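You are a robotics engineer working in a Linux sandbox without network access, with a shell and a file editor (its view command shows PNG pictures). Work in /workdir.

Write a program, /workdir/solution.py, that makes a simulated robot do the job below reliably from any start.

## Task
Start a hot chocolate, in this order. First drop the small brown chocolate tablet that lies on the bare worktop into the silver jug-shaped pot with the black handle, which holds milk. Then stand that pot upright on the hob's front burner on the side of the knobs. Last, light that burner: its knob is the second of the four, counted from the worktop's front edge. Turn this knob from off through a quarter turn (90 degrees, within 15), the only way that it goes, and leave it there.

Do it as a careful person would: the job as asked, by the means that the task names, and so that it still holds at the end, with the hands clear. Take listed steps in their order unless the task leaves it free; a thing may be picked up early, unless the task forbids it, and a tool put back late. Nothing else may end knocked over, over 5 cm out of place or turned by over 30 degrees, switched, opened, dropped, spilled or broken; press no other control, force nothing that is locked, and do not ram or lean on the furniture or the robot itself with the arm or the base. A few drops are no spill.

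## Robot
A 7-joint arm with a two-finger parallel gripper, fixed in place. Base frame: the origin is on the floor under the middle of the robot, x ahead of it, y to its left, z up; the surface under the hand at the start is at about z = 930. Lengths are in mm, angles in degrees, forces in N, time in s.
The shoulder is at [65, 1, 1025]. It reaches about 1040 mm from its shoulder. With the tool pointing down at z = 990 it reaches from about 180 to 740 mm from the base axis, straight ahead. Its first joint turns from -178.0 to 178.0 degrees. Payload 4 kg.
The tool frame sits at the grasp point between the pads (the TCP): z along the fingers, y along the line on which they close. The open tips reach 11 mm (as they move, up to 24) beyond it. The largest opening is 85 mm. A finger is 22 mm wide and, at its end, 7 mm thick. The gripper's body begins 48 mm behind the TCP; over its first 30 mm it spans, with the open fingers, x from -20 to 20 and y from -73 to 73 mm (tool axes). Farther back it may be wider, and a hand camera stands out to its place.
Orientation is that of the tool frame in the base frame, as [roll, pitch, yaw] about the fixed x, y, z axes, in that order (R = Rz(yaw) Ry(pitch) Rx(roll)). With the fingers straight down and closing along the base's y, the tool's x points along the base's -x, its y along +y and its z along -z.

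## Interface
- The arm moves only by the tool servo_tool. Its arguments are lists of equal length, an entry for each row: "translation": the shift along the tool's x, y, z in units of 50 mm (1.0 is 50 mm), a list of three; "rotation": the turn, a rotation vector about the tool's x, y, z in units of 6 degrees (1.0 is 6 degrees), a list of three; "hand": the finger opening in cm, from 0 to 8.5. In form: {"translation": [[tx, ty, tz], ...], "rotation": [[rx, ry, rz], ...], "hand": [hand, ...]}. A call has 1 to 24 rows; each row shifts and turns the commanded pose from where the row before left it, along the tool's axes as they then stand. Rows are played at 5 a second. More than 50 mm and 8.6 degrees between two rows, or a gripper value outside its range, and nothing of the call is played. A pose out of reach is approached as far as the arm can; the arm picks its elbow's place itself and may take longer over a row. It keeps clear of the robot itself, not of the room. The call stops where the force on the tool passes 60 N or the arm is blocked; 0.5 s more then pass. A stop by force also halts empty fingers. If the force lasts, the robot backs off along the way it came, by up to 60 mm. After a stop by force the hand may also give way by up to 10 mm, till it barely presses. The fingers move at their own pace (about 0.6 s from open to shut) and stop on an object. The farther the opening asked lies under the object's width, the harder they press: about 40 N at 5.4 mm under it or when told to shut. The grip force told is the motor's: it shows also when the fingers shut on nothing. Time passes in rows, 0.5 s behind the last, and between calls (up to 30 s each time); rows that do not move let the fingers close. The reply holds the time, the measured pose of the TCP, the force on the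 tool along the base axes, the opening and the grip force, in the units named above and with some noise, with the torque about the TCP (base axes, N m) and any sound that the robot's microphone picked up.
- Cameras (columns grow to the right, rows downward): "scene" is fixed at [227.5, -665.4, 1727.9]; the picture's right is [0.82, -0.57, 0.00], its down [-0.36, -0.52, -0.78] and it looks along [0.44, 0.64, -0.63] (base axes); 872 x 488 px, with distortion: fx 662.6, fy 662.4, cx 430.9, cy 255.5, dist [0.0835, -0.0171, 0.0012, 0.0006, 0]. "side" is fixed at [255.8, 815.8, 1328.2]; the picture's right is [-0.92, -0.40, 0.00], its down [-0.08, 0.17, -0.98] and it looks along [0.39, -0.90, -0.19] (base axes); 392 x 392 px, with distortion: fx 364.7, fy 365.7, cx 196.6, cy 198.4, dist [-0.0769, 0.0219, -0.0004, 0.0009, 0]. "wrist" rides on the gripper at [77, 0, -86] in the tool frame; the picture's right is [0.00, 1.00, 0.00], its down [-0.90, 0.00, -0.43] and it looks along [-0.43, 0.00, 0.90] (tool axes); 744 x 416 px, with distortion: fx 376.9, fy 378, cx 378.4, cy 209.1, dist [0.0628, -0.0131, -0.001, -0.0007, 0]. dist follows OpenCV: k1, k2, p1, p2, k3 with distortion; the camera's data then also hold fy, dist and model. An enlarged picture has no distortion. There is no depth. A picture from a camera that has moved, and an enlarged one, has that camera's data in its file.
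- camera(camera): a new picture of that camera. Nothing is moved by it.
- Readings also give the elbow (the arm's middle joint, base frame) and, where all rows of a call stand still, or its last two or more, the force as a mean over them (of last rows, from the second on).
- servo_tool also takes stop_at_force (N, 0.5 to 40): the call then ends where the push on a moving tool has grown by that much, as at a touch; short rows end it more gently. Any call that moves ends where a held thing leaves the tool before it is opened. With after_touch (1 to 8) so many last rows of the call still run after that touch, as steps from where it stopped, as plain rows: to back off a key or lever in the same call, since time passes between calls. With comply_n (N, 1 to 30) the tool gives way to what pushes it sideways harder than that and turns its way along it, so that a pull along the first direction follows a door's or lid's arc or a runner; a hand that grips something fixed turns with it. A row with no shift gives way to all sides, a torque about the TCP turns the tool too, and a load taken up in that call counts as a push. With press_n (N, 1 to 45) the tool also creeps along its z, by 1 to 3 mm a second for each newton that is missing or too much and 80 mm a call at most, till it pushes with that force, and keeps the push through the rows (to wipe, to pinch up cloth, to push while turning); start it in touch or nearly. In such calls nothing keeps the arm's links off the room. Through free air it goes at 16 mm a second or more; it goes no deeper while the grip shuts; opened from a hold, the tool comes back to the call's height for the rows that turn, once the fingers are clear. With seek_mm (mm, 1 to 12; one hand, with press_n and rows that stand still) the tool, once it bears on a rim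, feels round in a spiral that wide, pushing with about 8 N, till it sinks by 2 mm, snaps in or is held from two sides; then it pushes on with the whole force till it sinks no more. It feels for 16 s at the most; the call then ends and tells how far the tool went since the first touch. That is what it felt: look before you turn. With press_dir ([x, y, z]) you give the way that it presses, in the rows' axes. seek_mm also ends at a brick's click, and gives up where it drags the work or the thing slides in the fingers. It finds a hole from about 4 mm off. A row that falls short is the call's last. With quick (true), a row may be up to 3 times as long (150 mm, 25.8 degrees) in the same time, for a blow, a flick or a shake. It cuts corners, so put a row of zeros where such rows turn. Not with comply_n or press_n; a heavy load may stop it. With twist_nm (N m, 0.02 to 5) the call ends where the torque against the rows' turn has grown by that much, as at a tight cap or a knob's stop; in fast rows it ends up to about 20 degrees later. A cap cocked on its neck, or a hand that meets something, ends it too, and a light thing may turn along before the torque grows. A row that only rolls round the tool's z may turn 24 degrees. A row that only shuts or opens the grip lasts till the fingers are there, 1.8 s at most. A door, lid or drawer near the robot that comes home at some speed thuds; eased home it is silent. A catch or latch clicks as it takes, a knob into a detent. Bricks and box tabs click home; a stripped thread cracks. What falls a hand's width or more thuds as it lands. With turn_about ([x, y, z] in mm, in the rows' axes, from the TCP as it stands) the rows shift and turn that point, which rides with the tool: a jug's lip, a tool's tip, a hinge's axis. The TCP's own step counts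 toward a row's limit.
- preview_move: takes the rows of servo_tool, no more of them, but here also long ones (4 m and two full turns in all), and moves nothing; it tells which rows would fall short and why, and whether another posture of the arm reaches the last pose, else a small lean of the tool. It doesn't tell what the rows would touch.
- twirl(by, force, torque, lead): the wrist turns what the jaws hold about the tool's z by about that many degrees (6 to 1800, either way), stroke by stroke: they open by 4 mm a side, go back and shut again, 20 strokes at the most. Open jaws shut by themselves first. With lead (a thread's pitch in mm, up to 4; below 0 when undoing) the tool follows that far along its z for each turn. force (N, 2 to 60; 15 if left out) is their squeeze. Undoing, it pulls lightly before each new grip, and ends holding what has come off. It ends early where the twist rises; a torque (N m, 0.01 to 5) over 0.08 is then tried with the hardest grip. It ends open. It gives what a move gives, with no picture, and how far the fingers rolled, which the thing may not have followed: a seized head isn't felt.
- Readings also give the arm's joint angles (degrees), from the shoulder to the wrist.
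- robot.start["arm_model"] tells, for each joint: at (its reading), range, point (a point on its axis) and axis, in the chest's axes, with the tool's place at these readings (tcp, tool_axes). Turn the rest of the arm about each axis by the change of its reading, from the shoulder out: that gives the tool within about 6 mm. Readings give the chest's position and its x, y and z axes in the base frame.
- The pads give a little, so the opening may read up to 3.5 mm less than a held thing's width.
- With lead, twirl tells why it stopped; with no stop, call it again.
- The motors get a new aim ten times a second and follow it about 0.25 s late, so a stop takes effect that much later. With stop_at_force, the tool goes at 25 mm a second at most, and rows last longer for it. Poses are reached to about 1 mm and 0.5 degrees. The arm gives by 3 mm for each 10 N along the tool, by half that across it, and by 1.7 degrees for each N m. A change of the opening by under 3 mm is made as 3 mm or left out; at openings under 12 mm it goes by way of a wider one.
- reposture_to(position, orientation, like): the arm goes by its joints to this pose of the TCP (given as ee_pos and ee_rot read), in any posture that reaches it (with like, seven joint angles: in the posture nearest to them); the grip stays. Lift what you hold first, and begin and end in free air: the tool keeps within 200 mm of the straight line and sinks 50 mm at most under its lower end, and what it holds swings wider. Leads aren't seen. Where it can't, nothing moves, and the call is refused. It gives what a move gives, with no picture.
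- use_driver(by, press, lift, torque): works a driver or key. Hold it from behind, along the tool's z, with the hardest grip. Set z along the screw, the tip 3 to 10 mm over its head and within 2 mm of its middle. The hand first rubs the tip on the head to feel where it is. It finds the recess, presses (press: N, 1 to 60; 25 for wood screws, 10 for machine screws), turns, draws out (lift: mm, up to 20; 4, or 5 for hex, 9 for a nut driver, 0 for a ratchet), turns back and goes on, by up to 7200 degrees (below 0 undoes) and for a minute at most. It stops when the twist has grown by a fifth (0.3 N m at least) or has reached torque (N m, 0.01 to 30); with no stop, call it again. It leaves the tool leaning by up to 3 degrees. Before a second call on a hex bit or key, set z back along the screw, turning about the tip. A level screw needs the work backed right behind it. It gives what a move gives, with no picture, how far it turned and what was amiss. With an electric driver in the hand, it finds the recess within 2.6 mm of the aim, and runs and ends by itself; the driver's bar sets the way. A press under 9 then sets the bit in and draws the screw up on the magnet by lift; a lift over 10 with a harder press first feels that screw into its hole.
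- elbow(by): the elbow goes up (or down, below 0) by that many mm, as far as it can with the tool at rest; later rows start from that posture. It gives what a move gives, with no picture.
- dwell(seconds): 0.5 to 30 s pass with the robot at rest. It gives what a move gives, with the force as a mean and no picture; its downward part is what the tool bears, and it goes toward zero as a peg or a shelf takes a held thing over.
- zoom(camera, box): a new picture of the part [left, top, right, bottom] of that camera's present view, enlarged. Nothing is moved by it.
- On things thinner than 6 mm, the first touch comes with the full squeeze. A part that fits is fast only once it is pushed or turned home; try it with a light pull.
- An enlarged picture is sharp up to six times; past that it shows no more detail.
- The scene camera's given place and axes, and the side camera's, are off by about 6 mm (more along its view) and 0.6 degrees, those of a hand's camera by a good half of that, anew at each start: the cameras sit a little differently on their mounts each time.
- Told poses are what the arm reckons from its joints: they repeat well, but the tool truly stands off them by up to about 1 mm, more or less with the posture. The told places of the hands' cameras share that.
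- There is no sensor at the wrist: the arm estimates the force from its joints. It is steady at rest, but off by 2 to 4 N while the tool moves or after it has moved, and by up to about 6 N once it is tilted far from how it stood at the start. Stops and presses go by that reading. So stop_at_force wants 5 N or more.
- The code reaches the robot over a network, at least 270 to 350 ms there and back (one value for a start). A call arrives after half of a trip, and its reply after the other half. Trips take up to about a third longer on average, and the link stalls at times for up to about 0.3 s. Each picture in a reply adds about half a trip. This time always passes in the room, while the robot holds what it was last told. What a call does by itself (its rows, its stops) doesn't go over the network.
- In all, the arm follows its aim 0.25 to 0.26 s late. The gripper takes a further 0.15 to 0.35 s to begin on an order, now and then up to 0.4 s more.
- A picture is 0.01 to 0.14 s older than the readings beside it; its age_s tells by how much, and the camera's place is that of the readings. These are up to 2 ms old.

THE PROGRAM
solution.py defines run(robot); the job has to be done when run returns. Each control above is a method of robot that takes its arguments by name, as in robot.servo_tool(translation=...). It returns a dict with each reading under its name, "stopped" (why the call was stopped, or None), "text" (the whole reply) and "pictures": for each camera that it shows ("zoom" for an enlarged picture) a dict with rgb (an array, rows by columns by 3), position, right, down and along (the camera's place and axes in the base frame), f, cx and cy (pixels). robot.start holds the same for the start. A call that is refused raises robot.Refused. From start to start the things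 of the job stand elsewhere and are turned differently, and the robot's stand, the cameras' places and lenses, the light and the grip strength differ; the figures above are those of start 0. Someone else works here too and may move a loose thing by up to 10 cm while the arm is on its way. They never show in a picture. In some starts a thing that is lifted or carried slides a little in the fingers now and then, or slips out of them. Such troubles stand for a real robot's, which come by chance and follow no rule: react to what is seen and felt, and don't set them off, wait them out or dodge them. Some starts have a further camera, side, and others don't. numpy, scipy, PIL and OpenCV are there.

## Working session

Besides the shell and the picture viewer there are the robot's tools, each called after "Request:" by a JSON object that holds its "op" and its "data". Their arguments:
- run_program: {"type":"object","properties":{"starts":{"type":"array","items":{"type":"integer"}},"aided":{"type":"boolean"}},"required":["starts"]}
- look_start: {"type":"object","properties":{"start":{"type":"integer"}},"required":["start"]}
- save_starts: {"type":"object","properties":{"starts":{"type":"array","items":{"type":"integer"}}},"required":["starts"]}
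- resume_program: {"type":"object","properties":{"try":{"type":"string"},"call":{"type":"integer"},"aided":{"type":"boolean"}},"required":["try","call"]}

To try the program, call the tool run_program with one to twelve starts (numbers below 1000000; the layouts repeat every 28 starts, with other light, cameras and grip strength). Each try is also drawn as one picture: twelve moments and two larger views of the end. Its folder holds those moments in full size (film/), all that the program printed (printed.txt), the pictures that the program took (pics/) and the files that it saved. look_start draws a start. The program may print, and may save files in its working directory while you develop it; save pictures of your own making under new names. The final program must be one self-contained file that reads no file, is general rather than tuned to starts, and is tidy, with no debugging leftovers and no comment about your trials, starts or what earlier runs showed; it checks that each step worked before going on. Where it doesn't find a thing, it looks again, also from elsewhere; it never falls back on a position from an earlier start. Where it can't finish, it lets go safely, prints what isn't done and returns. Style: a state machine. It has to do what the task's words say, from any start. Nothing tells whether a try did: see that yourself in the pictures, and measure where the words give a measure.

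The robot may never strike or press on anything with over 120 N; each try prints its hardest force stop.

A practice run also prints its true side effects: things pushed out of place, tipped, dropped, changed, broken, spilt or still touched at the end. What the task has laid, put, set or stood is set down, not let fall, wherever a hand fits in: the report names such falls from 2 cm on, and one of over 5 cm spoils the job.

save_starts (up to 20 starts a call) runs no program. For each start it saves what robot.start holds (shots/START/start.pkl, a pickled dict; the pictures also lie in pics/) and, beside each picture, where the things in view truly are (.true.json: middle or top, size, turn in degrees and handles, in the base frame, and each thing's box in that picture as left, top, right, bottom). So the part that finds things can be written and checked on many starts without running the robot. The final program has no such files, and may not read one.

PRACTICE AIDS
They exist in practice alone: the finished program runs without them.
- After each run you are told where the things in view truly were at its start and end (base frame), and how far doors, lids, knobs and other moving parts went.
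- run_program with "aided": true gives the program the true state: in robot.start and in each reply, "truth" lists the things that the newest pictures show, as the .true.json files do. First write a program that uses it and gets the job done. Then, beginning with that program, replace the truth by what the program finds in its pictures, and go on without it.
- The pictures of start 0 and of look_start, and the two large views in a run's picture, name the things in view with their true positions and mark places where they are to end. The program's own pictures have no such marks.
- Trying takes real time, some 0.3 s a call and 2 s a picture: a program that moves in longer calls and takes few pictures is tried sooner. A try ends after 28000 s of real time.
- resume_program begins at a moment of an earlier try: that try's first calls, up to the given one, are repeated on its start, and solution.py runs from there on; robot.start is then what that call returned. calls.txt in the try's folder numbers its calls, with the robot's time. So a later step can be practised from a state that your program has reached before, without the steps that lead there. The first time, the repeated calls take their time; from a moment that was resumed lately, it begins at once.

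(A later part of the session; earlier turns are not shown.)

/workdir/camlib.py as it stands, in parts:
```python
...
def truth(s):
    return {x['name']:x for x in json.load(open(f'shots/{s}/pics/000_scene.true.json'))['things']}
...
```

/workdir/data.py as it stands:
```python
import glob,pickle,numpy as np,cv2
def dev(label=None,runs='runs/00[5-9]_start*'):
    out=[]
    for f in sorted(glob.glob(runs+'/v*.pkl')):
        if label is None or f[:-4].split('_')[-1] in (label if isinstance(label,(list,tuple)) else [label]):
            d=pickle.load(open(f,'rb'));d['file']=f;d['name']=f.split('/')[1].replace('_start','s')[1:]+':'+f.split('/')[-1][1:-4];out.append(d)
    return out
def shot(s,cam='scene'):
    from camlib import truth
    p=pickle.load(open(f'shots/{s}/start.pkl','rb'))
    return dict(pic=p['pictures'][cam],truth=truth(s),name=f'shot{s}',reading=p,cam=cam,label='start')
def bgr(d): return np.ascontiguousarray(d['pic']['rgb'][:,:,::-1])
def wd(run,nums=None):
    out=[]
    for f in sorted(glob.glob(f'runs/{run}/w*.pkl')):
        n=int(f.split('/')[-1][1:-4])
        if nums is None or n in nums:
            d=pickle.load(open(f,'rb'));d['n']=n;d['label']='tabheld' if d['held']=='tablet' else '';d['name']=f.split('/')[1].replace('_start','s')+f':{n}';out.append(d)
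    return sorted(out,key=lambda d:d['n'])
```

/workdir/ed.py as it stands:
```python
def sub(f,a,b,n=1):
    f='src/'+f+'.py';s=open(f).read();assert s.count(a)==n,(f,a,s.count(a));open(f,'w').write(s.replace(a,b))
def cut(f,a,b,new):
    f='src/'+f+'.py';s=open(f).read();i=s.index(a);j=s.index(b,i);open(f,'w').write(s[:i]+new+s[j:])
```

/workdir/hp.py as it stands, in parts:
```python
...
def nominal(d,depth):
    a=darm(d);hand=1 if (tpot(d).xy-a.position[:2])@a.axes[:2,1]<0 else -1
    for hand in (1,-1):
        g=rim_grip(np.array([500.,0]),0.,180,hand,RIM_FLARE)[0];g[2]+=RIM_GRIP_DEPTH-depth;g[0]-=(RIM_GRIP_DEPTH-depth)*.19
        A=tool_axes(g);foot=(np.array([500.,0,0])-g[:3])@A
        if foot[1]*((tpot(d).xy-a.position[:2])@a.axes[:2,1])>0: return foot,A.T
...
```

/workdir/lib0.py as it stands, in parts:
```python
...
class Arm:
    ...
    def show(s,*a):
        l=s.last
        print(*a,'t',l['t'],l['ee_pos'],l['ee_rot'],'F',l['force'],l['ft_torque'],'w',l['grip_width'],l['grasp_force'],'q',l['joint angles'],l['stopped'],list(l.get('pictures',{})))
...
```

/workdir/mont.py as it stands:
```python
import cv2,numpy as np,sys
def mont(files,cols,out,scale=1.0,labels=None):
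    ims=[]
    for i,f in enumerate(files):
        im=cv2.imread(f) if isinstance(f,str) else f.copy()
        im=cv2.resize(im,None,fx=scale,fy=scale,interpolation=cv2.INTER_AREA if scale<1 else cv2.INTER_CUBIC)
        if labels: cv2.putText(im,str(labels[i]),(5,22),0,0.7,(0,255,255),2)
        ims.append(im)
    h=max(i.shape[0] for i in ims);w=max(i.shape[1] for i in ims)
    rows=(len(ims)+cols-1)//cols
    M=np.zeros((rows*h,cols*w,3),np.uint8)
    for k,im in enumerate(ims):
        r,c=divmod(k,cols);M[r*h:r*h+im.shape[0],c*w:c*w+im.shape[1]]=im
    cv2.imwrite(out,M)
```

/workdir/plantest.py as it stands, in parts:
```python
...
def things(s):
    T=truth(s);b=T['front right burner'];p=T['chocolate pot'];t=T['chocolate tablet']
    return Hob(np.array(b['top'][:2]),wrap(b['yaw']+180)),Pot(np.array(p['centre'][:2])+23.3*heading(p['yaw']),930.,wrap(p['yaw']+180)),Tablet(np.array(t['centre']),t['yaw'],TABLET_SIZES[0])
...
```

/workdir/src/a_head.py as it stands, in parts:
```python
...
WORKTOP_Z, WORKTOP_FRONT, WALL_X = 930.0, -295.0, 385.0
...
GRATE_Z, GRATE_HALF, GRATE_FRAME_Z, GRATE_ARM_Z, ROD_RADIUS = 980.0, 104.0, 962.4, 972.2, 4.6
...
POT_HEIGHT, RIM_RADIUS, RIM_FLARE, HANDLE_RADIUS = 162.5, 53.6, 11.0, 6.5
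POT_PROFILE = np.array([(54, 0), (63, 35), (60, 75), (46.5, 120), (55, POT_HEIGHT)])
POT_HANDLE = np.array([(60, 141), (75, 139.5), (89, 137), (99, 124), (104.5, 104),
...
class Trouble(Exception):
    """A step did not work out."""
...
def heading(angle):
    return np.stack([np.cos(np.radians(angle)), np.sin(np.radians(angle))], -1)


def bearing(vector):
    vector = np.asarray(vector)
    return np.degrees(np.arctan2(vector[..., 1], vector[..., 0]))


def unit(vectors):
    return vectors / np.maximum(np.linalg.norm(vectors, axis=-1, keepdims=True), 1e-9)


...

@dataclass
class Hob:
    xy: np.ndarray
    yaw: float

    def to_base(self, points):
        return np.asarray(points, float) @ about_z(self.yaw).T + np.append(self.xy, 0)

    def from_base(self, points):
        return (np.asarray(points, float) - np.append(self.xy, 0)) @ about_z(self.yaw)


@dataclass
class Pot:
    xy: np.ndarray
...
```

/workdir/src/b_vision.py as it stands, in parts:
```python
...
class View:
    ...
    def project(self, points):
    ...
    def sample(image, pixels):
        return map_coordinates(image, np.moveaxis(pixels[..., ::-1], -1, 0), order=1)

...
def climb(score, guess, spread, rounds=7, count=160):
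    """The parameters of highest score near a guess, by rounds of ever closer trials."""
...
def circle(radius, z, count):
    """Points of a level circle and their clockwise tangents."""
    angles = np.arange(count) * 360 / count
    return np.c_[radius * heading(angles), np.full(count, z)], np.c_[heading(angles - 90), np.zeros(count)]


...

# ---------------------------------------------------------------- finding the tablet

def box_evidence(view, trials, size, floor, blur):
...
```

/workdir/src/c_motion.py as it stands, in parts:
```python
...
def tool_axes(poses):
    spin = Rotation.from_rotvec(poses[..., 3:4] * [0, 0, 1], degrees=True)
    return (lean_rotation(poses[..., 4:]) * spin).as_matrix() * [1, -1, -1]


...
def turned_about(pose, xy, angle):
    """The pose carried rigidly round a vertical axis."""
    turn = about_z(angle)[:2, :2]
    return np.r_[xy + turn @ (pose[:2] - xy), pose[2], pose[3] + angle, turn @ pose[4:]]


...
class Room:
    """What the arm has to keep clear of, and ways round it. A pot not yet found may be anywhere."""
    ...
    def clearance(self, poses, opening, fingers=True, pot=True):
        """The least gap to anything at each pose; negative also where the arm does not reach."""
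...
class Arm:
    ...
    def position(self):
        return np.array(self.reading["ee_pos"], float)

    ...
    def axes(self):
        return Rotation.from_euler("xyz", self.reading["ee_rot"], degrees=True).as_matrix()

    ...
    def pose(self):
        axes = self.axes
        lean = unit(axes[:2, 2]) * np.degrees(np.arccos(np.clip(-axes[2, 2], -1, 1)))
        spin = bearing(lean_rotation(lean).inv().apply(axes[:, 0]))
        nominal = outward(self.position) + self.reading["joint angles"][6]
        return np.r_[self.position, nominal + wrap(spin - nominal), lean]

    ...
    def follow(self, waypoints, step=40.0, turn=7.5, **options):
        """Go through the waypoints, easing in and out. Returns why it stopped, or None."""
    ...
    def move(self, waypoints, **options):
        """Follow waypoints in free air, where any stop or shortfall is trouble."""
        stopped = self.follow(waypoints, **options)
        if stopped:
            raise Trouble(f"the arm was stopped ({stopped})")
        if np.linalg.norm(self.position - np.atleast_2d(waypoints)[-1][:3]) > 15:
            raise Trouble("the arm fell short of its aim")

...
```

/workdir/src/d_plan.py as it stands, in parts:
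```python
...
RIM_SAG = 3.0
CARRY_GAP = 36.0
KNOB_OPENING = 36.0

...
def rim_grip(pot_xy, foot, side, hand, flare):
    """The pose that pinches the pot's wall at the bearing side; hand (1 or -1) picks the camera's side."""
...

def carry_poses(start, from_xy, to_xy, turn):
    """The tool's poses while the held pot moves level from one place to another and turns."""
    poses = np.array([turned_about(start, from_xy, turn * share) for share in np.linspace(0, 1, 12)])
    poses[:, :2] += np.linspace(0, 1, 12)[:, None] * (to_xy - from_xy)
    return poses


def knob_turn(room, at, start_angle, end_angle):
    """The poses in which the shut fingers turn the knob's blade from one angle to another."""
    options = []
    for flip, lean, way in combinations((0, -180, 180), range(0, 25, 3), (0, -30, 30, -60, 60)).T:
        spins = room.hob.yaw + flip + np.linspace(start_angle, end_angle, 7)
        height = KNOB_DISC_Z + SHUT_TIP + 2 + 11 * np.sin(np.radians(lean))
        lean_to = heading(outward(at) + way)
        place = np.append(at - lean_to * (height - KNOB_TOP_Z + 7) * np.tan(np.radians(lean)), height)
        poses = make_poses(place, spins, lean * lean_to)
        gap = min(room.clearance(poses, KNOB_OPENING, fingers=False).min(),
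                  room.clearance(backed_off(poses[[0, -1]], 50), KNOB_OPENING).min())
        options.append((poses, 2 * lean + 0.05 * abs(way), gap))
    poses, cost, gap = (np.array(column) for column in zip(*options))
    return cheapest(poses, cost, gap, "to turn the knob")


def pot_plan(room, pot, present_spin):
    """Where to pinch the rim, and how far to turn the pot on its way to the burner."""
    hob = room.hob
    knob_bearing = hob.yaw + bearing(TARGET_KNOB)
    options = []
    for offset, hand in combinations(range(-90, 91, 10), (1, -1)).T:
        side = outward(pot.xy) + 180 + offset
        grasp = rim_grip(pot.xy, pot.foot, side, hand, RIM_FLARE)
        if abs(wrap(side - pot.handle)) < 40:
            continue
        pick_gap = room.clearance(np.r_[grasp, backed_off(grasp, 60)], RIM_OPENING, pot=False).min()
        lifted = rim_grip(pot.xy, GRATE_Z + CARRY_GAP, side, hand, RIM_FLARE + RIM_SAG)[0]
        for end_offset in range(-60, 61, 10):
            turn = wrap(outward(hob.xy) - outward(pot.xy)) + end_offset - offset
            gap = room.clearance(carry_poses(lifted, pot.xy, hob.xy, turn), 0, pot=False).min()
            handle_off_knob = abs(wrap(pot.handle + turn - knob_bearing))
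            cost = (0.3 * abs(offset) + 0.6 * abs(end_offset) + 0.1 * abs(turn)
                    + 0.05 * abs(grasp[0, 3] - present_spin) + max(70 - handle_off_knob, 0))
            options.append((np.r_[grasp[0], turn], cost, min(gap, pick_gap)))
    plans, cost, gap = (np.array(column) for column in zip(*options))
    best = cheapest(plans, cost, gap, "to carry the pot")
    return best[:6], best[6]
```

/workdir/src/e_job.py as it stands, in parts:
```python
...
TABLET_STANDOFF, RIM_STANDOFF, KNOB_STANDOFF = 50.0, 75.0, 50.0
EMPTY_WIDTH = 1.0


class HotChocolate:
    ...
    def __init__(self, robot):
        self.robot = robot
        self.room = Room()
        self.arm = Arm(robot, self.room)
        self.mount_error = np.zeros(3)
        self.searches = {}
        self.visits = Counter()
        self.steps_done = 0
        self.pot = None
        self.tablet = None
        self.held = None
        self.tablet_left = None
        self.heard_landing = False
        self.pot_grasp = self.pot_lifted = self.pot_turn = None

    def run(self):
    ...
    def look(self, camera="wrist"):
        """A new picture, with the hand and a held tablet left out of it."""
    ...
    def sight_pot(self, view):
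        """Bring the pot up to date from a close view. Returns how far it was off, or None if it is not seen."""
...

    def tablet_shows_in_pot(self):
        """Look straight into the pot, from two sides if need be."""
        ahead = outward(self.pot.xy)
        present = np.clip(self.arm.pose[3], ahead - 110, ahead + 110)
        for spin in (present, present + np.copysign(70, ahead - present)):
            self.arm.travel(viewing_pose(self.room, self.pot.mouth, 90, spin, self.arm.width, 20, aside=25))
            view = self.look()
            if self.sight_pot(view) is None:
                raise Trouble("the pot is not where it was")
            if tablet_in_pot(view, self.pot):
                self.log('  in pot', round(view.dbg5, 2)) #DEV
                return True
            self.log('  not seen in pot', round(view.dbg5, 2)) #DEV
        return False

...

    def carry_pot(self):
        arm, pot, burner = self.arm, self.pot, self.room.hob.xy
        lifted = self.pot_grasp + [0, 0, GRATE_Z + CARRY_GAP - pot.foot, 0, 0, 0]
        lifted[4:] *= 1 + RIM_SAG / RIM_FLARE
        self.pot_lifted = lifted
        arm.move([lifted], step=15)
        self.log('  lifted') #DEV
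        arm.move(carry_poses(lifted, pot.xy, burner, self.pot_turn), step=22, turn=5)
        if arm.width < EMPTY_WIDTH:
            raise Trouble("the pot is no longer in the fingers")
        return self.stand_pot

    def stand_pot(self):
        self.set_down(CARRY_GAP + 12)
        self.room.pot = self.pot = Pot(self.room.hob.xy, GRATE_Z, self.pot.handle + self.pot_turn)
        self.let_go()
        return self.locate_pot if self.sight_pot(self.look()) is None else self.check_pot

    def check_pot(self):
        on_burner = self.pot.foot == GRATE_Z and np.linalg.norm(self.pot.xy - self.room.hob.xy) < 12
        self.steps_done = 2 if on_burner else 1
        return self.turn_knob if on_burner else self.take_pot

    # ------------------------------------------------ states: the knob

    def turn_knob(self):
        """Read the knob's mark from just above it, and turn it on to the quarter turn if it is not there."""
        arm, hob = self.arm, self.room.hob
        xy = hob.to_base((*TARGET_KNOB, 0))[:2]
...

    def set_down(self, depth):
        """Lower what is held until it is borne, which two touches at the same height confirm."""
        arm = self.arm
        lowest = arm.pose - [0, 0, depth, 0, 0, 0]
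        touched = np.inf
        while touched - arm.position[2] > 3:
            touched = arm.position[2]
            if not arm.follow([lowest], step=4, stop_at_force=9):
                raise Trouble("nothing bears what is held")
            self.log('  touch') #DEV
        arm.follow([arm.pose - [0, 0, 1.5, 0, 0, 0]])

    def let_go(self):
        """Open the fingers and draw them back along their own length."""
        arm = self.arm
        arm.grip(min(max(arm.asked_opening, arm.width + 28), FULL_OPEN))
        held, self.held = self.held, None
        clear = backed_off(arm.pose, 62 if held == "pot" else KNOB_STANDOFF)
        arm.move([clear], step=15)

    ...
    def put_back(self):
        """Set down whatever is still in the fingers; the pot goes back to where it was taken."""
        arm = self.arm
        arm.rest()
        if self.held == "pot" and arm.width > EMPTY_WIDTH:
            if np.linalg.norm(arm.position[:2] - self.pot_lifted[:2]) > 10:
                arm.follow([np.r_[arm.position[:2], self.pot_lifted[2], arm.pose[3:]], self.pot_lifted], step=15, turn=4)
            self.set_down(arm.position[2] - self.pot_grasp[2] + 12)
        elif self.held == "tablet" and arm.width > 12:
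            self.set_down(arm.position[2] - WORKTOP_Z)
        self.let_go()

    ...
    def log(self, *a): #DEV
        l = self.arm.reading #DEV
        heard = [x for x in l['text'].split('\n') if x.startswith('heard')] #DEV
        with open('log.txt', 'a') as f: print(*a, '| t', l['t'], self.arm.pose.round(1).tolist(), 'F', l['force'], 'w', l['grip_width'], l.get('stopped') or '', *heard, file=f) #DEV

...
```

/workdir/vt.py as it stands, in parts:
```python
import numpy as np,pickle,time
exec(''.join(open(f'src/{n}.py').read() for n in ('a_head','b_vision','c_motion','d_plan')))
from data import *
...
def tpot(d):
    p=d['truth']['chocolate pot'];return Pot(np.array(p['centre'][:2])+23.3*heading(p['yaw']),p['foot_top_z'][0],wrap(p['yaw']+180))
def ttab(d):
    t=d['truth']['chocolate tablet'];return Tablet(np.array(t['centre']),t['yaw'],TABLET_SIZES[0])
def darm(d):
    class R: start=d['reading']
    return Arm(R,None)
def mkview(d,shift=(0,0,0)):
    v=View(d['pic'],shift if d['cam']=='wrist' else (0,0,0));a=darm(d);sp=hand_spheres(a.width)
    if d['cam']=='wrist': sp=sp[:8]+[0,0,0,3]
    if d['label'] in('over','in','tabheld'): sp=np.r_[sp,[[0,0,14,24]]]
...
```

```bash
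cd /workdir && ls shots | tr '\n' ' '; cat camlib.py | head -30; cat > mv.py <<'E'
from vt import *
import re,glob,os
from camlib import truth
for run in sorted(glob.glob('runs/00[789]_start*')):
    s=int(run.split('start')[1])
    if not os.path.exists(f'shots/{s}'): print(s,'no shot');continue
    T=dict(truth=truth(s));t=open(run+'/log.txt').read()
    pots=[np.array([float(a),float(b)]) for a,b in re.findall(r'rim Pot\(xy=array\(\[ *([-\d.e+]+) *, *([-\d.e+]+) *\]\), foot=930',t)]
    tabs=[np.array([float(a),float(b)]) for a,b in re.findall(r'tablet Tablet\(centre=array\(\[ *([-\d.e+]+) *, *([-\d.e+]+) *,',t)]
    try: print(s,'pot',[round(np.linalg.norm(p-tpot(T).xy)) for p in pots],'tab',[round(np.linalg.norm(p-ttab(T).centre[:2])) for p in tabs])
    except Exception as e: print(s,'err',e)
E
python mv.py; cat plantest.py
```

```text
0 1 10 11 12 13 14 15 16 17 18 19 2 20 21 22 23 24 25 26 27 28 29 3 30 31 32 33 34 35 36 37 38 39 4 5 6 7 8 9 import numpy as np,cv2,json,pickle
def loadpic(base):
    base=base[:-4] if base.endswith('.png') else base
    d=json.load(open(base+'.json'));d['rgb']=cv2.imread(base+'.png')[:,:,::-1].copy();return d
class Cam:
    def __init__(s,d):
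        s.rgb=d['rgb'];s.p=np.array(d['position'],float);s.R=np.array([d['right'],d['down'],d['along']],float)
        s.K=np.array([[d['f'],0,d['cx']],[0,d.get('fy',d['f']),d['cy']],[0,0,1]]);s.d=np.array(d.get('dist',[0]*5),float)
    def proj(s,P):
        P=np.asarray(P,float);c=(P-s.p)@s.R.T;x=c[...,0]/c[...,2];y=c[...,1]/c[...,2];r=x*x+y*y;k1,k2,p1,p2,k3=s.d
        g=1+r*(k1+r*k2);u=x*g+2*p1*x*y+p2*(r+2*x*x);v=y*g+p1*(r+2*y*y)+2*p2*x*y
        return np.stack([u*s.K[0,0]+s.K[0,2],v*s.K[1,1]+s.K[1,2]],-1)
    def ray(s,uv):
        n=cv2.undistortPoints(np.array(uv,float).reshape(-1,1,2),s.K,s.d).reshape(-1,2)
        r=np.c_[n,np.ones(len(n))]@s.R;return r/np.linalg.norm(r,axis=1)[:,None]
    def onz(s,uv,z):
        r=s.ray(uv);return s.p+r*((z-s.p[2])/r[:,2])[:,None]
    def plane(s,o,ex,ey,nx,ny):
        g=np.array(o,float)+np.arange(nx)[None,:,None]*np.array(ex,float)+np.arange(ny)[:,None,None]*np.array(ey,float)
        uv=s.proj(g).astype(np.float32);return cv2.remap(s.rgb,uv[...,0],uv[...,1],cv2.INTER_CUBIC)
def truth(s):
    return {x['name']:x for x in json.load(open(f'shots/{s}/pics/000_scene.true.json'))['things']}
def hobframe(s):
    T=truth(s);b=np.array(T['front right burner']['top'][:2]+[0]);a=np.radians(T['front right burner']['yaw']+180)
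    return b,np.array([[np.cos(a),-np.sin(a),0],[np.sin(a),np.cos(a),0],[0,0,1]])
def grid(im,x0,dx,y0,dy,step):
    im=np.ascontiguousarray(im[:,:,::-1]);h,w=im.shape[:2]
    for v in np.arange(-2000,3000,step):
        c=int(round((v-x0)/dx));r=int(round((v-y0)/dy))
        if 0<=c<w: im[::4,c]=(0,255,255);cv2.putText(im,str(v),(c+2,12),0,0.4,(0,255,255),1)
0 pot [] tab [10, 10, 1, 1]
2 pot [] tab [2, 1]
6 pot [] tab [12, 2]
12 pot [3, 4, 3, 3, 3, 1] tab [12, 1]
13 pot [2, 3, 3, 2] tab [11, 1, 1]
14 pot [3, 1, 5, 4, 2] tab [9, 2, 3]
15 pot [1, 2, 1, 1, 1, 42, 42] tab [14, 1, 1]
16 pot [2, 1, 4, 2] tab [4, 1]
17 pot [3, 1, 1, 1] tab [12, 2]
18 pot [2, 2, 3, 2, 2] tab [1, 1]
19 pot [2, 2, 3, 2, 3, 1] tab [12, 7, 1, 1]
20 pot [3, 1, 1, 3, 3] tab [1, 2]
21 pot [1, 3, 2, 2] tab [17, 1, 1]
22 pot [2, 2, 2, 2] tab [9, 1, 1]
23 pot [2, 2, 3, 2] tab [7, 1]
24 pot [2, 1, 2, 1] tab [7, 1]
25 pot [1, 2, 2, 3] tab [12, 2, 2]
26 pot [1, 1, 2, 0] tab [7, 2]
27 pot [3, 2, 2, 3, 1] tab [10, 1]
import numpy as np,pickle,time
src=''.join(open(f'src/{n}.py').read() for n in ('a_head','c_motion','d_plan'));exec(src)
from camlib import truth
np.set_printoptions(precision=0,suppress=True,linewidth=200)
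def things(s):
    T=truth(s);b=T['front right burner'];p=T['chocolate pot'];t=T['chocolate tablet']
    return Hob(np.array(b['top'][:2]),wrap(b['yaw']+180)),Pot(np.array(p['centre'][:2])+23.3*heading(p['yaw']),930.,wrap(p['yaw']+180)),Tablet(np.array(t['centre']),t['yaw'],TABLET_SIZES[0])
if __name__=='__main__':
  for s in range(28):
    t0=time.time();room=Room();room.hob,room.pot,tab=things(s);hob=room.hob;pot=room.pot
    tg=hob.to_base([50,-125,967]);o=outward(tg)
    v1=viewing_pose(room,tg,185,o+90,85);v2=viewing_pose(room,tg,185,o-90,85)
    n=[len(room.route(HOME,v1,85)),len(room.route(v1,v2,85))]
    g,w=tablet_grasp(room,tab,0);pre=backed_off(g,80);n.append(len(room.route(v2,pre,60)))
    vp=viewing_pose(room,pot.mouth,75,g[3],28,60);n.append(len(room.route(g+[0,0,25,0,0,0],vp,28)))
    pg,turn=pot_plan(room,pot,vp[3]);n.append(len(room.route(vp,backed_off(pg,60),40)))
    room.pot=Pot(hob.xy,980.,pot.handle+turn)
    k=knob_turn(room,hob.to_base([*TARGET_KNOB,0])[:2],0,90)
    print(s,'v',v1[3:],v2[3:],'tab',g[2:],w,'skew',round(wrap((g[3]-tab.yaw)*4)/4),room.clearance(g,60,fingers=False),'pot',pg[3:],round(turn),'h',round(wrap(room.pot.handle-hob.yaw)),'knob',k[0][2:],room.clearance(k,36,fingers=False).min().round(),n,round(time.time()-t0,1))
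```

```bash
cd /workdir && cp -r src src_009 && python - <<'E'
from ed import *
sub('a_head','''POT_PROFILE =''','''RIM_EDGES, BELLY_RADIUS, BELLY_HEIGHT = (51.5, 54.5), 63.0, 48.0
POT_PROFILE =''')
sub('a_head','''@dataclass
class Tablet:''','''@dataclass
class HeldPot:
    """The pot in the fingers: the middle of its base, its tilt, and how far it has slid out of them."""
    base: np.ndarray
    tilt: float
    slide: float

    @property
    def lowest(self):
        return self.base[2] - POT_PROFILE[0, 0] * np.sin(np.radians(self.tilt))


@dataclass
class Tablet:''')
sub('b_vision','''# ---------------------------------------------------------------- finding the tablet
''','''# ---------------------------------------------------------------- the pot in the fingers

PINCH = np.array([0.0, 0.0, 15.0])
HANG_PLAY = np.array([4.0, 2.0, 1000.0, 5.0, 12.0, 7.0])


def sharp_edges(view):
    """The sharp edges in any colour, as complex numbers of size up to 1 and of twice the gradient's bearing."""
    shade = cv2.GaussianBlur(np.log(view.rgb + 20), (0, 0), 1.2)
    gy, gx = np.gradient(shade - cv2.GaussianBlur(shade, (0, 0), 4), axis=(0, 1))
    edges = np.mean((gx + 1j * gy) ** 2, axis=2)
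    return edges / (np.abs(edges) + 0.02 ** 2) * view.clear


def outline_evidence(view, edges, points, tangents, least_share):
    """How well the edges (real and imaginary part) run along the visible part of each outline."""
    pixels = view.project(points)
    tx, ty = np.moveaxis(unit(view.project(points + 0.1 * tangents) - pixels), -1, 0)
    seen = view.sample(view.clear, pixels) > 0.99
    across = view.sample(edges[0], pixels) * (tx * tx - ty * ty) + view.sample(edges[1], pixels) * 2 * tx * ty
    return -np.sum(across * seen, 1) / np.maximum(seen.sum(1), least_share * seen.shape[1])


def belly_outline(view, centres, ups):
    """The lower outline of the pot's belly, taken as a sphere, and its tangents."""
    distance = np.linalg.norm(centres - view.position, axis=1, keepdims=True)
    sight = (centres - view.position) / distance
    aside = unit(np.cross(ups, sight))
    plane = np.stack([np.cross(aside, sight), aside], 1)
    angles = np.linspace(-80, 80, 24)
    share = BELLY_RADIUS / distance
    spokes = heading(angles) @ plane * np.sqrt(1 - share ** 2)[:, None]
    return centres[:, None] + BELLY_RADIUS * (spokes - (sight * share)[:, None]), heading(angles + 90) @ plane


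def find_held_pot(view, tcp, axes, base, frame):
    """How the pot hangs now, given its base and its axes in the tool frame as it was taken; or None."""
    def placed(trials):
        turns = Rotation.from_rotvec(trials[:, 3:], degrees=True)
        return tcp + (PINCH + turns.apply(base + trials[:, :3] - PINCH)) @ axes.T, axes @ turns.as_matrix() @ frame

    def evidence(trials, edges):
        bases, frames = placed(trials)
        ups = frames[:, :, 2]
        total = 0.6 * outline_evidence(view, edges, *belly_outline(view, bases + BELLY_HEIGHT * ups, ups), 0.75)
        for radius in RIM_EDGES:
            ring, tangents = (part @ frames.transpose(0, 2, 1) for part in circle(radius, POT_HEIGHT, 72))
            total += outline_evidence(view, edges, bases[:, None] + ring, tangents, 0.5)
        return total - 0.012 * np.sum((trials / HANG_PLAY) ** 2, 1)

    sharp = sharp_edges(view)
    wide, fine = ([cv2.GaussianBlur(part.astype(np.float32), (0, 0), blur) * np.sqrt(blur)
                   for part in (sharp.real, sharp.imag)] for blur in (5.0, 1.5))
    fits = [climb(lambda trials: evidence(trials, wide), (0, 0, slide, 0, 0, 0), (2, 1, 6, 2, 5, 4), 6, 250)
            for slide in (0, 12, 24, 36)]
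    fits = np.array([climb(lambda trials: evidence(trials, fine), fit, (1, 0.5, 2, 1, 2, 1.5), 6) for fit in fits])
    scores = evidence(fits, fine)
    bases, frames = placed(fits)
    best = scores.argmax()
    view.dbg = round(scores[best], 2), fits[best].round().tolist() #DEV
    view.dbg6 = bases[best], frames[best] #DEV
    tilt = np.degrees(np.arccos(min(frames[best, 2, 2], 1.0)))
    return HeldPot(bases[best], tilt, fits[best, 2]) if scores[best] > 0.9 else None


# ---------------------------------------------------------------- finding the tablet
''')
E
cat > hp3.py <<'E'
import vt,sys
from vt import *
from hp import nominal
shifts=pickle.load(open('shift.pkl','rb'))
D=[]
for d in dev(runs='runs/010_*')+dev(['gripped','lifted','carried']):
    s=int(d['file'].split('start')[1].split('/')[0])
    sh=wd('009_start25',[9])[0]['shift'] if s==25 else shifts[d['name'].split(':')[0]]
    if d['label']=='gripped' or d['name'].endswith('01_held'): foot0,frame0=nominal(d,20 if s==25 else 12)
    D.append((d,sh,foot0,frame0))
def one(args):
    R,verbose=args
    vt.RIM_EDGES=R;E=[]
    for d,sh,foot0,frame0 in D:
        v=mkview(d,sh);a=darm(d);t0=time.time()
        h=find_held_pot(v,a.position,a.axes,foot0,frame0);T=d['truth']['chocolate pot'];o,f=v.dbg6
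        e=[(o+83*f[:,2])[2]-T['centre'][2],np.degrees(np.arccos(f[2,2]))-T['tilt'],np.linalg.norm((o+83*f[:,2])[:2]-tpot(d).xy),v.dbg[0]]
        if verbose: print(d['name'],v.dbg,np.round(e,1),round(time.time()-t0,2),h and round(h.lowest-T['foot_top_z'][0],1))
        if T['tilt']<30:E.append(e)
    E=np.array(E);return R,'mean',E.mean(0).round(2).tolist(),'sd',E.std(0).round(2).tolist(),'min',E.min(0).round(2).tolist(),'max',E.max(0).round(2).tolist()
if __name__=='__main__':
    import multiprocessing as mp
    if len(sys.argv)>1: print(one((eval(sys.argv[1]),True)))
    else:
        with mp.Pool(4) as p:
            for r in p.imap(one,[((a,b),False) for a,b in [(51.5,54.5),(52,55),(52.5,55.5),(53,56),(52,54.5),(51.5,55.5),(52.5,54.5),(53,55),(51,55),(52,56)]]): print(*r,flush=True)
E
nproc; grep -n "def nominal" -A8 hp.py; python hp3.py
```

```text
2
43:def nominal(d,depth):
44-    a=darm(d);hand=1 if (tpot(d).xy-a.position[:2])@a.axes[:2,1]<0 else -1
45-    for hand in (1,-1):
46-        g=rim_grip(np.array([500.,0]),0.,180,hand,RIM_FLARE)[0];g[2]+=RIM_GRIP_DEPTH-depth;g[0]-=(RIM_GRIP_DEPTH-depth)*.19
47-        A=tool_axes(g);foot=(np.array([500.,0,0])-g[:3])@A
48-        if foot[1]*((tpot(d).xy-a.position[:2])@a.axes[:2,1])>0: return foot,A.T
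49-if __name__=='__main__':
50-  shifts=pickle.load(open('shift.pkl','rb'));print(shifts)
51-  ims=[];lab=[]
(51.5, 54.5) mean [3.61, 0.39, 3.77, 1.42] sd [2.21, 0.98, 1.48, 0.23] min [-2.0, -1.52, 0.9, 1.08] max [8.55, 3.14, 6.93, 1.83]
(52, 55) mean [4.43, 0.49, 5.66, 1.41] sd [7.97, 1.61, 8.07, 0.25] min [-5.89, -4.77, 1.81, 0.91] max [44.69, 5.17, 47.35, 1.83]
(52.5, 55.5) mean [4.38, 0.52, 4.76, 1.41] sd [7.63, 1.2, 8.0, 0.24] min [-2.13, -1.04, 0.86, 0.92] max [43.92, 4.85, 47.24, 1.83]
(53, 56) mean [3.62, 0.41, 5.13, 1.4] sd [8.08, 1.44, 8.18, 0.25] min [-7.18, -4.44, 1.3, 0.89] max [44.67, 4.42, 47.03, 1.84]
(52, 54.5) mean [2.03, 0.36, 4.91, 1.48] sd [7.04, 1.68, 7.18, 0.25] min [-33.42, -6.85, 0.96, 0.98] max [9.24, 3.63, 42.88, 1.96]
(51.5, 55.5) mean [1.47, 0.32, 6.19, 1.26] sd [6.44, 2.03, 6.63, 0.24] min [-30.83, -6.41, 2.53, 0.89] max [5.5, 4.56, 40.25, 1.71]
(52.5, 54.5) mean [4.48, 0.73, 5.05, 1.52] sd [7.92, 1.39, 8.25, 0.26] min [-5.76, -1.2, 0.73, 0.94] max [45.0, 5.15, 48.16, 1.95]
(53, 55) mean [4.39, 0.74, 4.82, 1.52] sd [7.76, 1.21, 8.27, 0.25] min [-1.74, -1.33, 1.32, 0.96] max [43.91, 4.93, 48.9, 1.96]
(51, 55) mean [3.19, 0.56, 4.98, 1.27] sd [2.54, 1.54, 2.77, 0.22] min [-3.85, -3.88, 1.68, 0.91] max [8.21, 4.3, 14.19, 1.67]
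(52, 56) mean [4.41, 1.15, 5.72, 1.26] sd [7.74, 1.35, 7.98, 0.23] min [-4.08, -1.66, 1.9, 0.83] max [43.3, 4.96, 47.99, 1.72]
```

```bash
cd /workdir && python hp3.py "(52.5,54.5)" | head -9; python hp2.py > /dev/null; python - <<'E'
from vt import *
ds=dev(runs='runs/010_*')[:6]
mont([bgr(d) for d in ds],2,'v/show.png',1.0,[d['name'] for d in ds])
E
```

```text
10s25:01_held (np.float64(1.27), [-2.0, -2.0, -5.0, 1.0, 2.0, -5.0]) [3.8 1.6 5.  1.3] 0.32 3.3
10s25:02_held (np.float64(1.55), [2.0, -1.0, 31.0, 4.0, -0.0, 2.0]) [2.8 0.  2.1 1.6] 0.31 3.8
10s25:03_held (np.float64(1.24), [-3.0, -0.0, 32.0, 14.0, 2.0, -3.0]) [8.3 1.4 3.  1.2] 0.38 14.9
10s25:04_held (np.float64(1.16), [0.0, 0.0, 34.0, 13.0, -0.0, 1.0]) [7.  0.4 1.5 1.2] 0.31 14.3
10s25:05_held (np.float64(1.19), [4.0, 1.0, 33.0, 14.0, -2.0, 5.0]) [6.8 0.3 1.3 1.2] 0.3 15.8
10s25:06_held (np.float64(0.94), [4.0, -0.0, 34.0, -18.0, -19.0, -1.0]) [45.   5.2 48.2  0.9] 0.35 58.2
10s25:07_held (np.float64(0.81), [-3.0, -0.0, 65.0, 0.0, 2.0, 5.0]) [-20.4 -41.3  82.3   0.8] 0.32 None
10s25:08_held (np.float64(0.86), [1.0, 2.0, 46.0, -4.0, 6.0, -11.0]) [  5.1 -45.4 125.6   0.9] 0.31 None
05s3:12_gripped (np.float64(1.41), [-0.0, 3.0, -3.0, -1.0, -1.0, -0.0]) [2.1 0.8 2.  1.4] 0.34 1.4
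```

View /workdir/v/show.png

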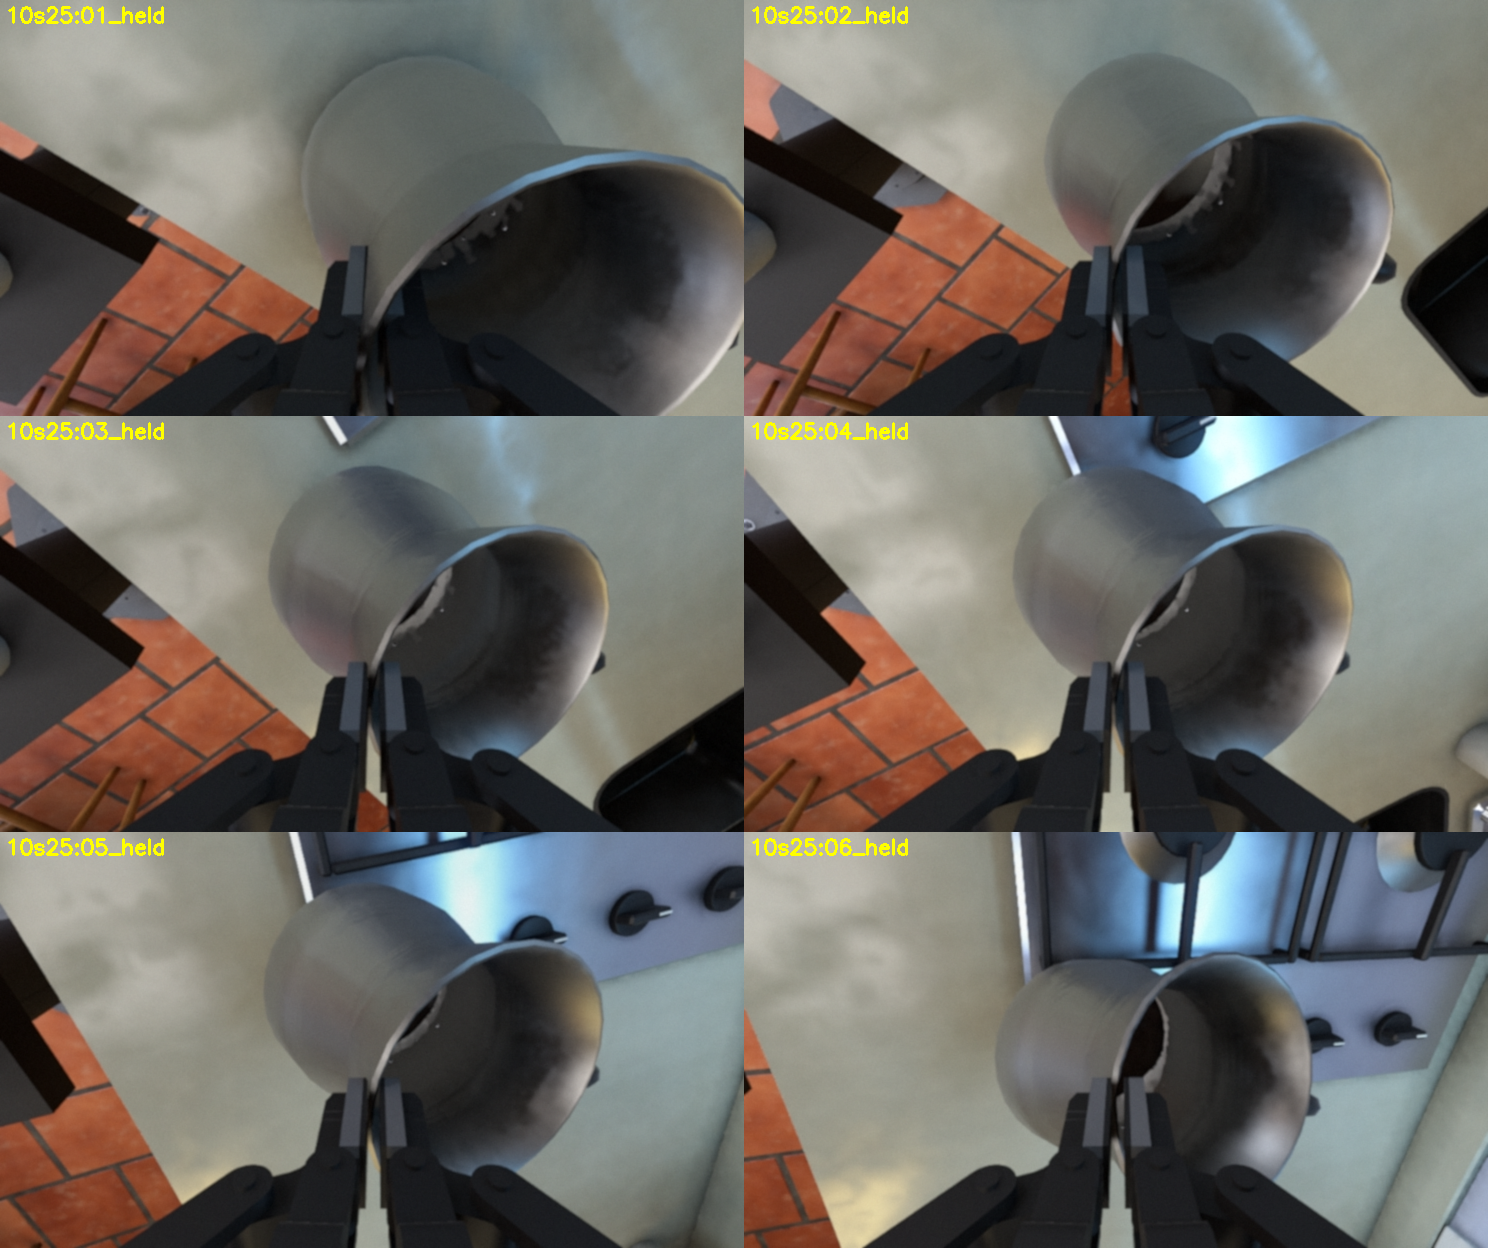

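```bash
cd /workdir && sed -i 's/(51.5, 54.5), 63.0/(52.5, 54.5), 63.0/' src/a_head.py && sed -i 's/if scores\[best\] > 0.9 else None/if scores[best] > 1.0 else None/' src/b_vision.py && cat > head.py <<'E'
from plantest import *
for s in range(28):
    room=Room();room.hob,room.pot,tab=things(s);hob=room.hob;pot=room.pot
    g,turn=pot_plan(room,pot,0);out=[]
    for gap in (36,45,60,75,90):
        l=g+[0,0,50+gap,0,0,0];l[4:]*=14/11
        P=carry_poses(l,pot.xy,hob.xy,turn);c=room.clearance(P,0,pot=False);out.append((round(c.min()),int(c.argmin())))
    print(s,hob.from_base([*pot.xy,0])[:2],round(np.linalg.norm(pot.xy-hob.xy)),round(turn),out)
E
python head.py
```

```text
0 [-144. -421.] 445 42 [(37, 11), (32, 11), (26, 11), (-3, 11), (-13, 11)]
1 [-127. -410.] 429 36 [(32, 11), (27, 11), (20, 11), (16, 11), (15, 11)]
2 [-150. -307.] 341 100 [(34, 11), (29, 11), (22, 11), (18, 11), (17, 11)]
3 [-135. -361.] 386 2 [(42, 11), (38, 11), (32, 11), (28, 11), (23, 11)]
4 [-145. -384.] 411 41 [(36, 11), (32, 11), (25, 11), (21, 11), (19, 11)]
5 [-167. -394.] 428 -12 [(35, 11), (30, 11), (24, 11), (20, 11), (18, 11)]
6 [-144. -401.] 426 43 [(40, 11), (36, 11), (30, 11), (26, 11), (22, 11)]
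7 [-175. -307.] 354 33 [(36, 11), (32, 11), (25, 11), (21, 11), (19, 11)]
8 [-151. -370.] 399 -33 [(37, 11), (32, 11), (26, 11), (-3, 11), (-13, 11)]
9 [-178. -331.] 376 31 [(35, 11), (30, 11), (-6, 11), (-18, 11), (-27, 11)]
10 [-149. -388.] 416 -5 [(32, 11), (27, 11), (20, 11), (16, 11), (15, 11)]
11 [-174. -353.] 394 19 [(36, 11), (32, 11), (25, 11), (21, 11), (19, 11)]
12 [-167. -335.] 374 38 [(39, 11), (34, 11), (28, 11), (24, 11), (21, 11)]
13 [-137. -330.] 357 78 [(35, 11), (30, 11), (24, 11), (20, 11), (18, 11)]
14 [-187. -321.] 372 62 [(38, 11), (33, 11), (27, 11), (23, 11), (20, 11)]
15 [-164. -399.] 432 -29 [(42, 11), (38, 11), (32, 11), (28, 11), (-7, 11)]
16 [-168. -427.] 459 46 [(34, 11), (29, 11), (22, 11), (18, 11), (17, 11)]
17 [-165. -424.] 455 42 [(35, 11), (30, 11), (-6, 11), (-18, 11), (-27, 11)]
18 [-175. -328.] 372 34 [(39, 11), (35, 11), (28, 11), (25, 11), (-3, 11)]
19 [-156. -387.] 417 42 [(36, 11), (32, 11), (25, 11), (21, 11), (19, 11)]
20 [-134. -391.] 413 106 [(35, 11), (30, 11), (24, 11), (20, 11), (18, 11)]
21 [-158. -405.] 434 41 [(37, 11), (32, 11), (26, 11), (-3, 11), (-13, 11)]
22 [-160. -416.] 446 41 [(35, 11), (30, 11), (-6, 11), (-18, 11), (-27, 11)]
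23 [-132. -331.] 357 -8 [(42, 11), (38, 11), (-1, 11), (-9, 11), (-27, 11)]
24 [-171. -400.] 435 43 [(34, 11), (29, 11), (22, 11), (18, 11), (17, 11)]
25 [-183. -394.] 434 64 [(36, 11), (32, 11), (25, 11), (21, 11), (19, 11)]
26 [-156. -384.] 415 40 [(34, 11), (29, 11), (22, 11), (18, 11), (17, 11)]
27 [-161. -359.] 393 41 [(32, 11), (27, 11), (20, 11), (16, 11), (15, 11)]
```

```bash
cd /workdir && python - <<'E'
from ed import *
sub('d_plan','''CARRY_GAP = 36.0
''','''CARRY_GAP = 40.0
CARRY_STRETCH = 80.0
''')
cut('d_plan','def carry_poses(','def knob_turn(','''def carry_stations(grasp, pot, burner, turn):
    """The poses that lift the pot in two stages and then take it level to above the burner, turning it."""
    lifted = grasp + [0, 0, GRATE_Z + CARRY_GAP - pot.foot, 0, 0, 0]
    lifted[4:] *= 1 + RIM_SAG / RIM_FLARE
    shares = np.linspace(0, 1, int((np.linalg.norm(burner - pot.xy) + abs(turn) / 2) / CARRY_STRETCH) + 2)
    level = np.array([turned_about(lifted, pot.xy, turn * share) for share in shares])
    level[:, :2] += shares[:, None] * (burner - pot.xy)
    return np.vstack([(grasp + lifted) / 2, level])


''')
sub('d_plan','''        lifted = rim_grip(pot.xy, GRATE_Z + CARRY_GAP, side, hand, RIM_FLARE + RIM_SAG)[0]
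''','')
sub('d_plan','''carry_poses(lifted, pot.xy, hob.xy, turn)''','''carry_stations(grasp[0], pot, hob.xy, turn)''')

sub('e_job','''EMPTY_WIDTH = 1.0
''','''EMPTY_WIDTH = 1.0
SAFE_SLIDE, MOST_RISE, MAX_REGRASPS = 18.0, 32.0, 3
''')
sub('e_job','''        self.pot_grasp = self.pot_lifted = self.pot_turn = None
''','''        self.pot_grasp = self.pot_turn = self.stations = None
        self.extra_height = 0.0
''')
sub('e_job','''    def tablet_shows_in_pot(self):''','''    def sight_held_pot(self):
        """See how the pot hangs, and have it carried higher by as much as it has sagged. None if it is not seen."""
        arm, grasp = self.arm, self.pot_grasp
        if arm.width < EMPTY_WIDTH:
            raise Trouble("the pot is no longer in the fingers")
        frame = tool_axes(grasp).T
        base = frame @ (np.append(self.pot.xy, self.pot.foot) - grasp[:3])
        held = find_held_pot(self.look(), arm.position, arm.axes, base, frame)
        sag = MOST_RISE if held is None else self.pot.foot + arm.position[2] - grasp[2] - held.lowest
        self.extra_height = np.clip(sag, self.extra_height, MOST_RISE)
        self.log('  hang', held, self.view.dbg, round(sag)) #DEV
        return held

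    def tablet_shows_in_pot(self):''')
cut('e_job','    def carry_pot(self):','    def check_pot(self):','''    def carry_pot(self):
        """Go from station to station with a look at the pot at each. One that slides out early is taken anew."""
        arm, burner = self.arm, self.room.hob.xy
        self.stations, self.extra_height = carry_stations(self.pot_grasp, self.pot, burner, self.pot_turn), 0.0
        for count, station in enumerate(self.stations):
            arm.move(self.way_to(station), step=18, turn=5)
            held = self.sight_held_pot()
            early = count <= len(self.stations) / 2 and self.visits[self.carry_pot] <= MAX_REGRASPS
            if early and (held is None or held.slide > SAFE_SLIDE):
                raise Trouble("the pot does not hang safely in the fingers")
        if held is not None and held.tilt > 6:
            arm.move(self.way_to(station + np.r_[(burner - held.base[:2]) / 2, 0, 0, 0, 0]), step=10)
        return self.stand_pot

    def way_to(self, station):
        """Waypoints for the held pot to a station, at its extra height, which is gained before moving on."""
        goal, here = station + [0, 0, self.extra_height, 0, 0, 0], self.arm.pose
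        if np.linalg.norm(goal[:2] - here[:2]) < 5:
            return [goal]
        return [np.r_[here[:2], goal[2], here[3:]], goal]

    def stand_pot(self):
        self.set_down(self.stations[-1, 2] - CARRY_GAP)
        self.room.pot = self.pot = Pot(self.room.hob.xy, GRATE_Z, self.pot.handle + self.pot_turn)
        self.let_go()
        return self.locate_pot if self.sight_pot(self.look()) is None else self.check_pot

''')
cut('e_job','    def set_down(self, depth):','    def let_go(self):','''    def set_down(self, height):
        """Lower what is held till it is borne, as two touches in one place confirm; the tool is due at that height."""
        arm = self.arm
        lowest = np.r_[arm.position[:2], height - 12, arm.pose[3:]]
        touched = np.inf
        while touched - arm.position[2] > 3 and arm.width > EMPTY_WIDTH:
            touched = arm.position[2]
            if not arm.follow([lowest], step=4, stop_at_force=9):
                raise Trouble("nothing bears what is held")
            self.log('  touch') #DEV
        arm.follow([arm.pose - [0, 0, 1.5, 0, 0, 0]])

''')
cut('e_job','''        if self.held == "pot" and arm.width > EMPTY_WIDTH:''','''        self.let_go()

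    def recover''','''        if self.held == "pot" and arm.width > EMPTY_WIDTH:
            if np.linalg.norm(arm.position[:2] - self.pot_grasp[:2]) > 10:
                arm.follow(self.way_to(self.stations[1]), step=18, turn=5)
            self.set_down(self.pot_grasp[2])
        elif self.held == "tablet" and arm.width > 12:
            self.set_down(WORKTOP_Z + 12)
''')
E
python - <<'E'
import re
s=open('/workdir/src/c_motion.py').read()
print(s.count('.force'), open('/workdir/src/e_job.py').read().count('.force'))
E
grep -n "carry_poses\|pot_lifted" src/[a-e]_*.py *.py | grep -v solution | head
```

```text
0 0
exp1.py:7:    P=carry_poses(lifted,xy,burner,64.7)
good_009.py:829:def carry_poses(start, from_xy, to_xy, turn):
good_009.py:866:            gap = room.clearance(carry_poses(lifted, pot.xy, hob.xy, turn), 0, pot=False).min()
good_009.py:901:        self.pot_grasp = self.pot_lifted = self.pot_turn = None
good_009.py:1142:        self.pot_lifted = lifted
good_009.py:1145:        arm.move(carry_poses(lifted, pot.xy, burner, self.pot_turn), step=22, turn=5)
good_009.py:1223:            if np.linalg.norm(arm.position[:2] - self.pot_lifted[:2]) > 10:
good_009.py:1224:                arm.follow([np.r_[arm.position[:2], self.pot_lifted[2], arm.pose[3:]], self.pot_lifted], step=15, turn=4)
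head.py:7:        P=carry_poses(l,pot.xy,hob.xy,turn);c=room.clearance(P,0,pot=False);out.append((round(c.min()),int(c.argmin())))
```

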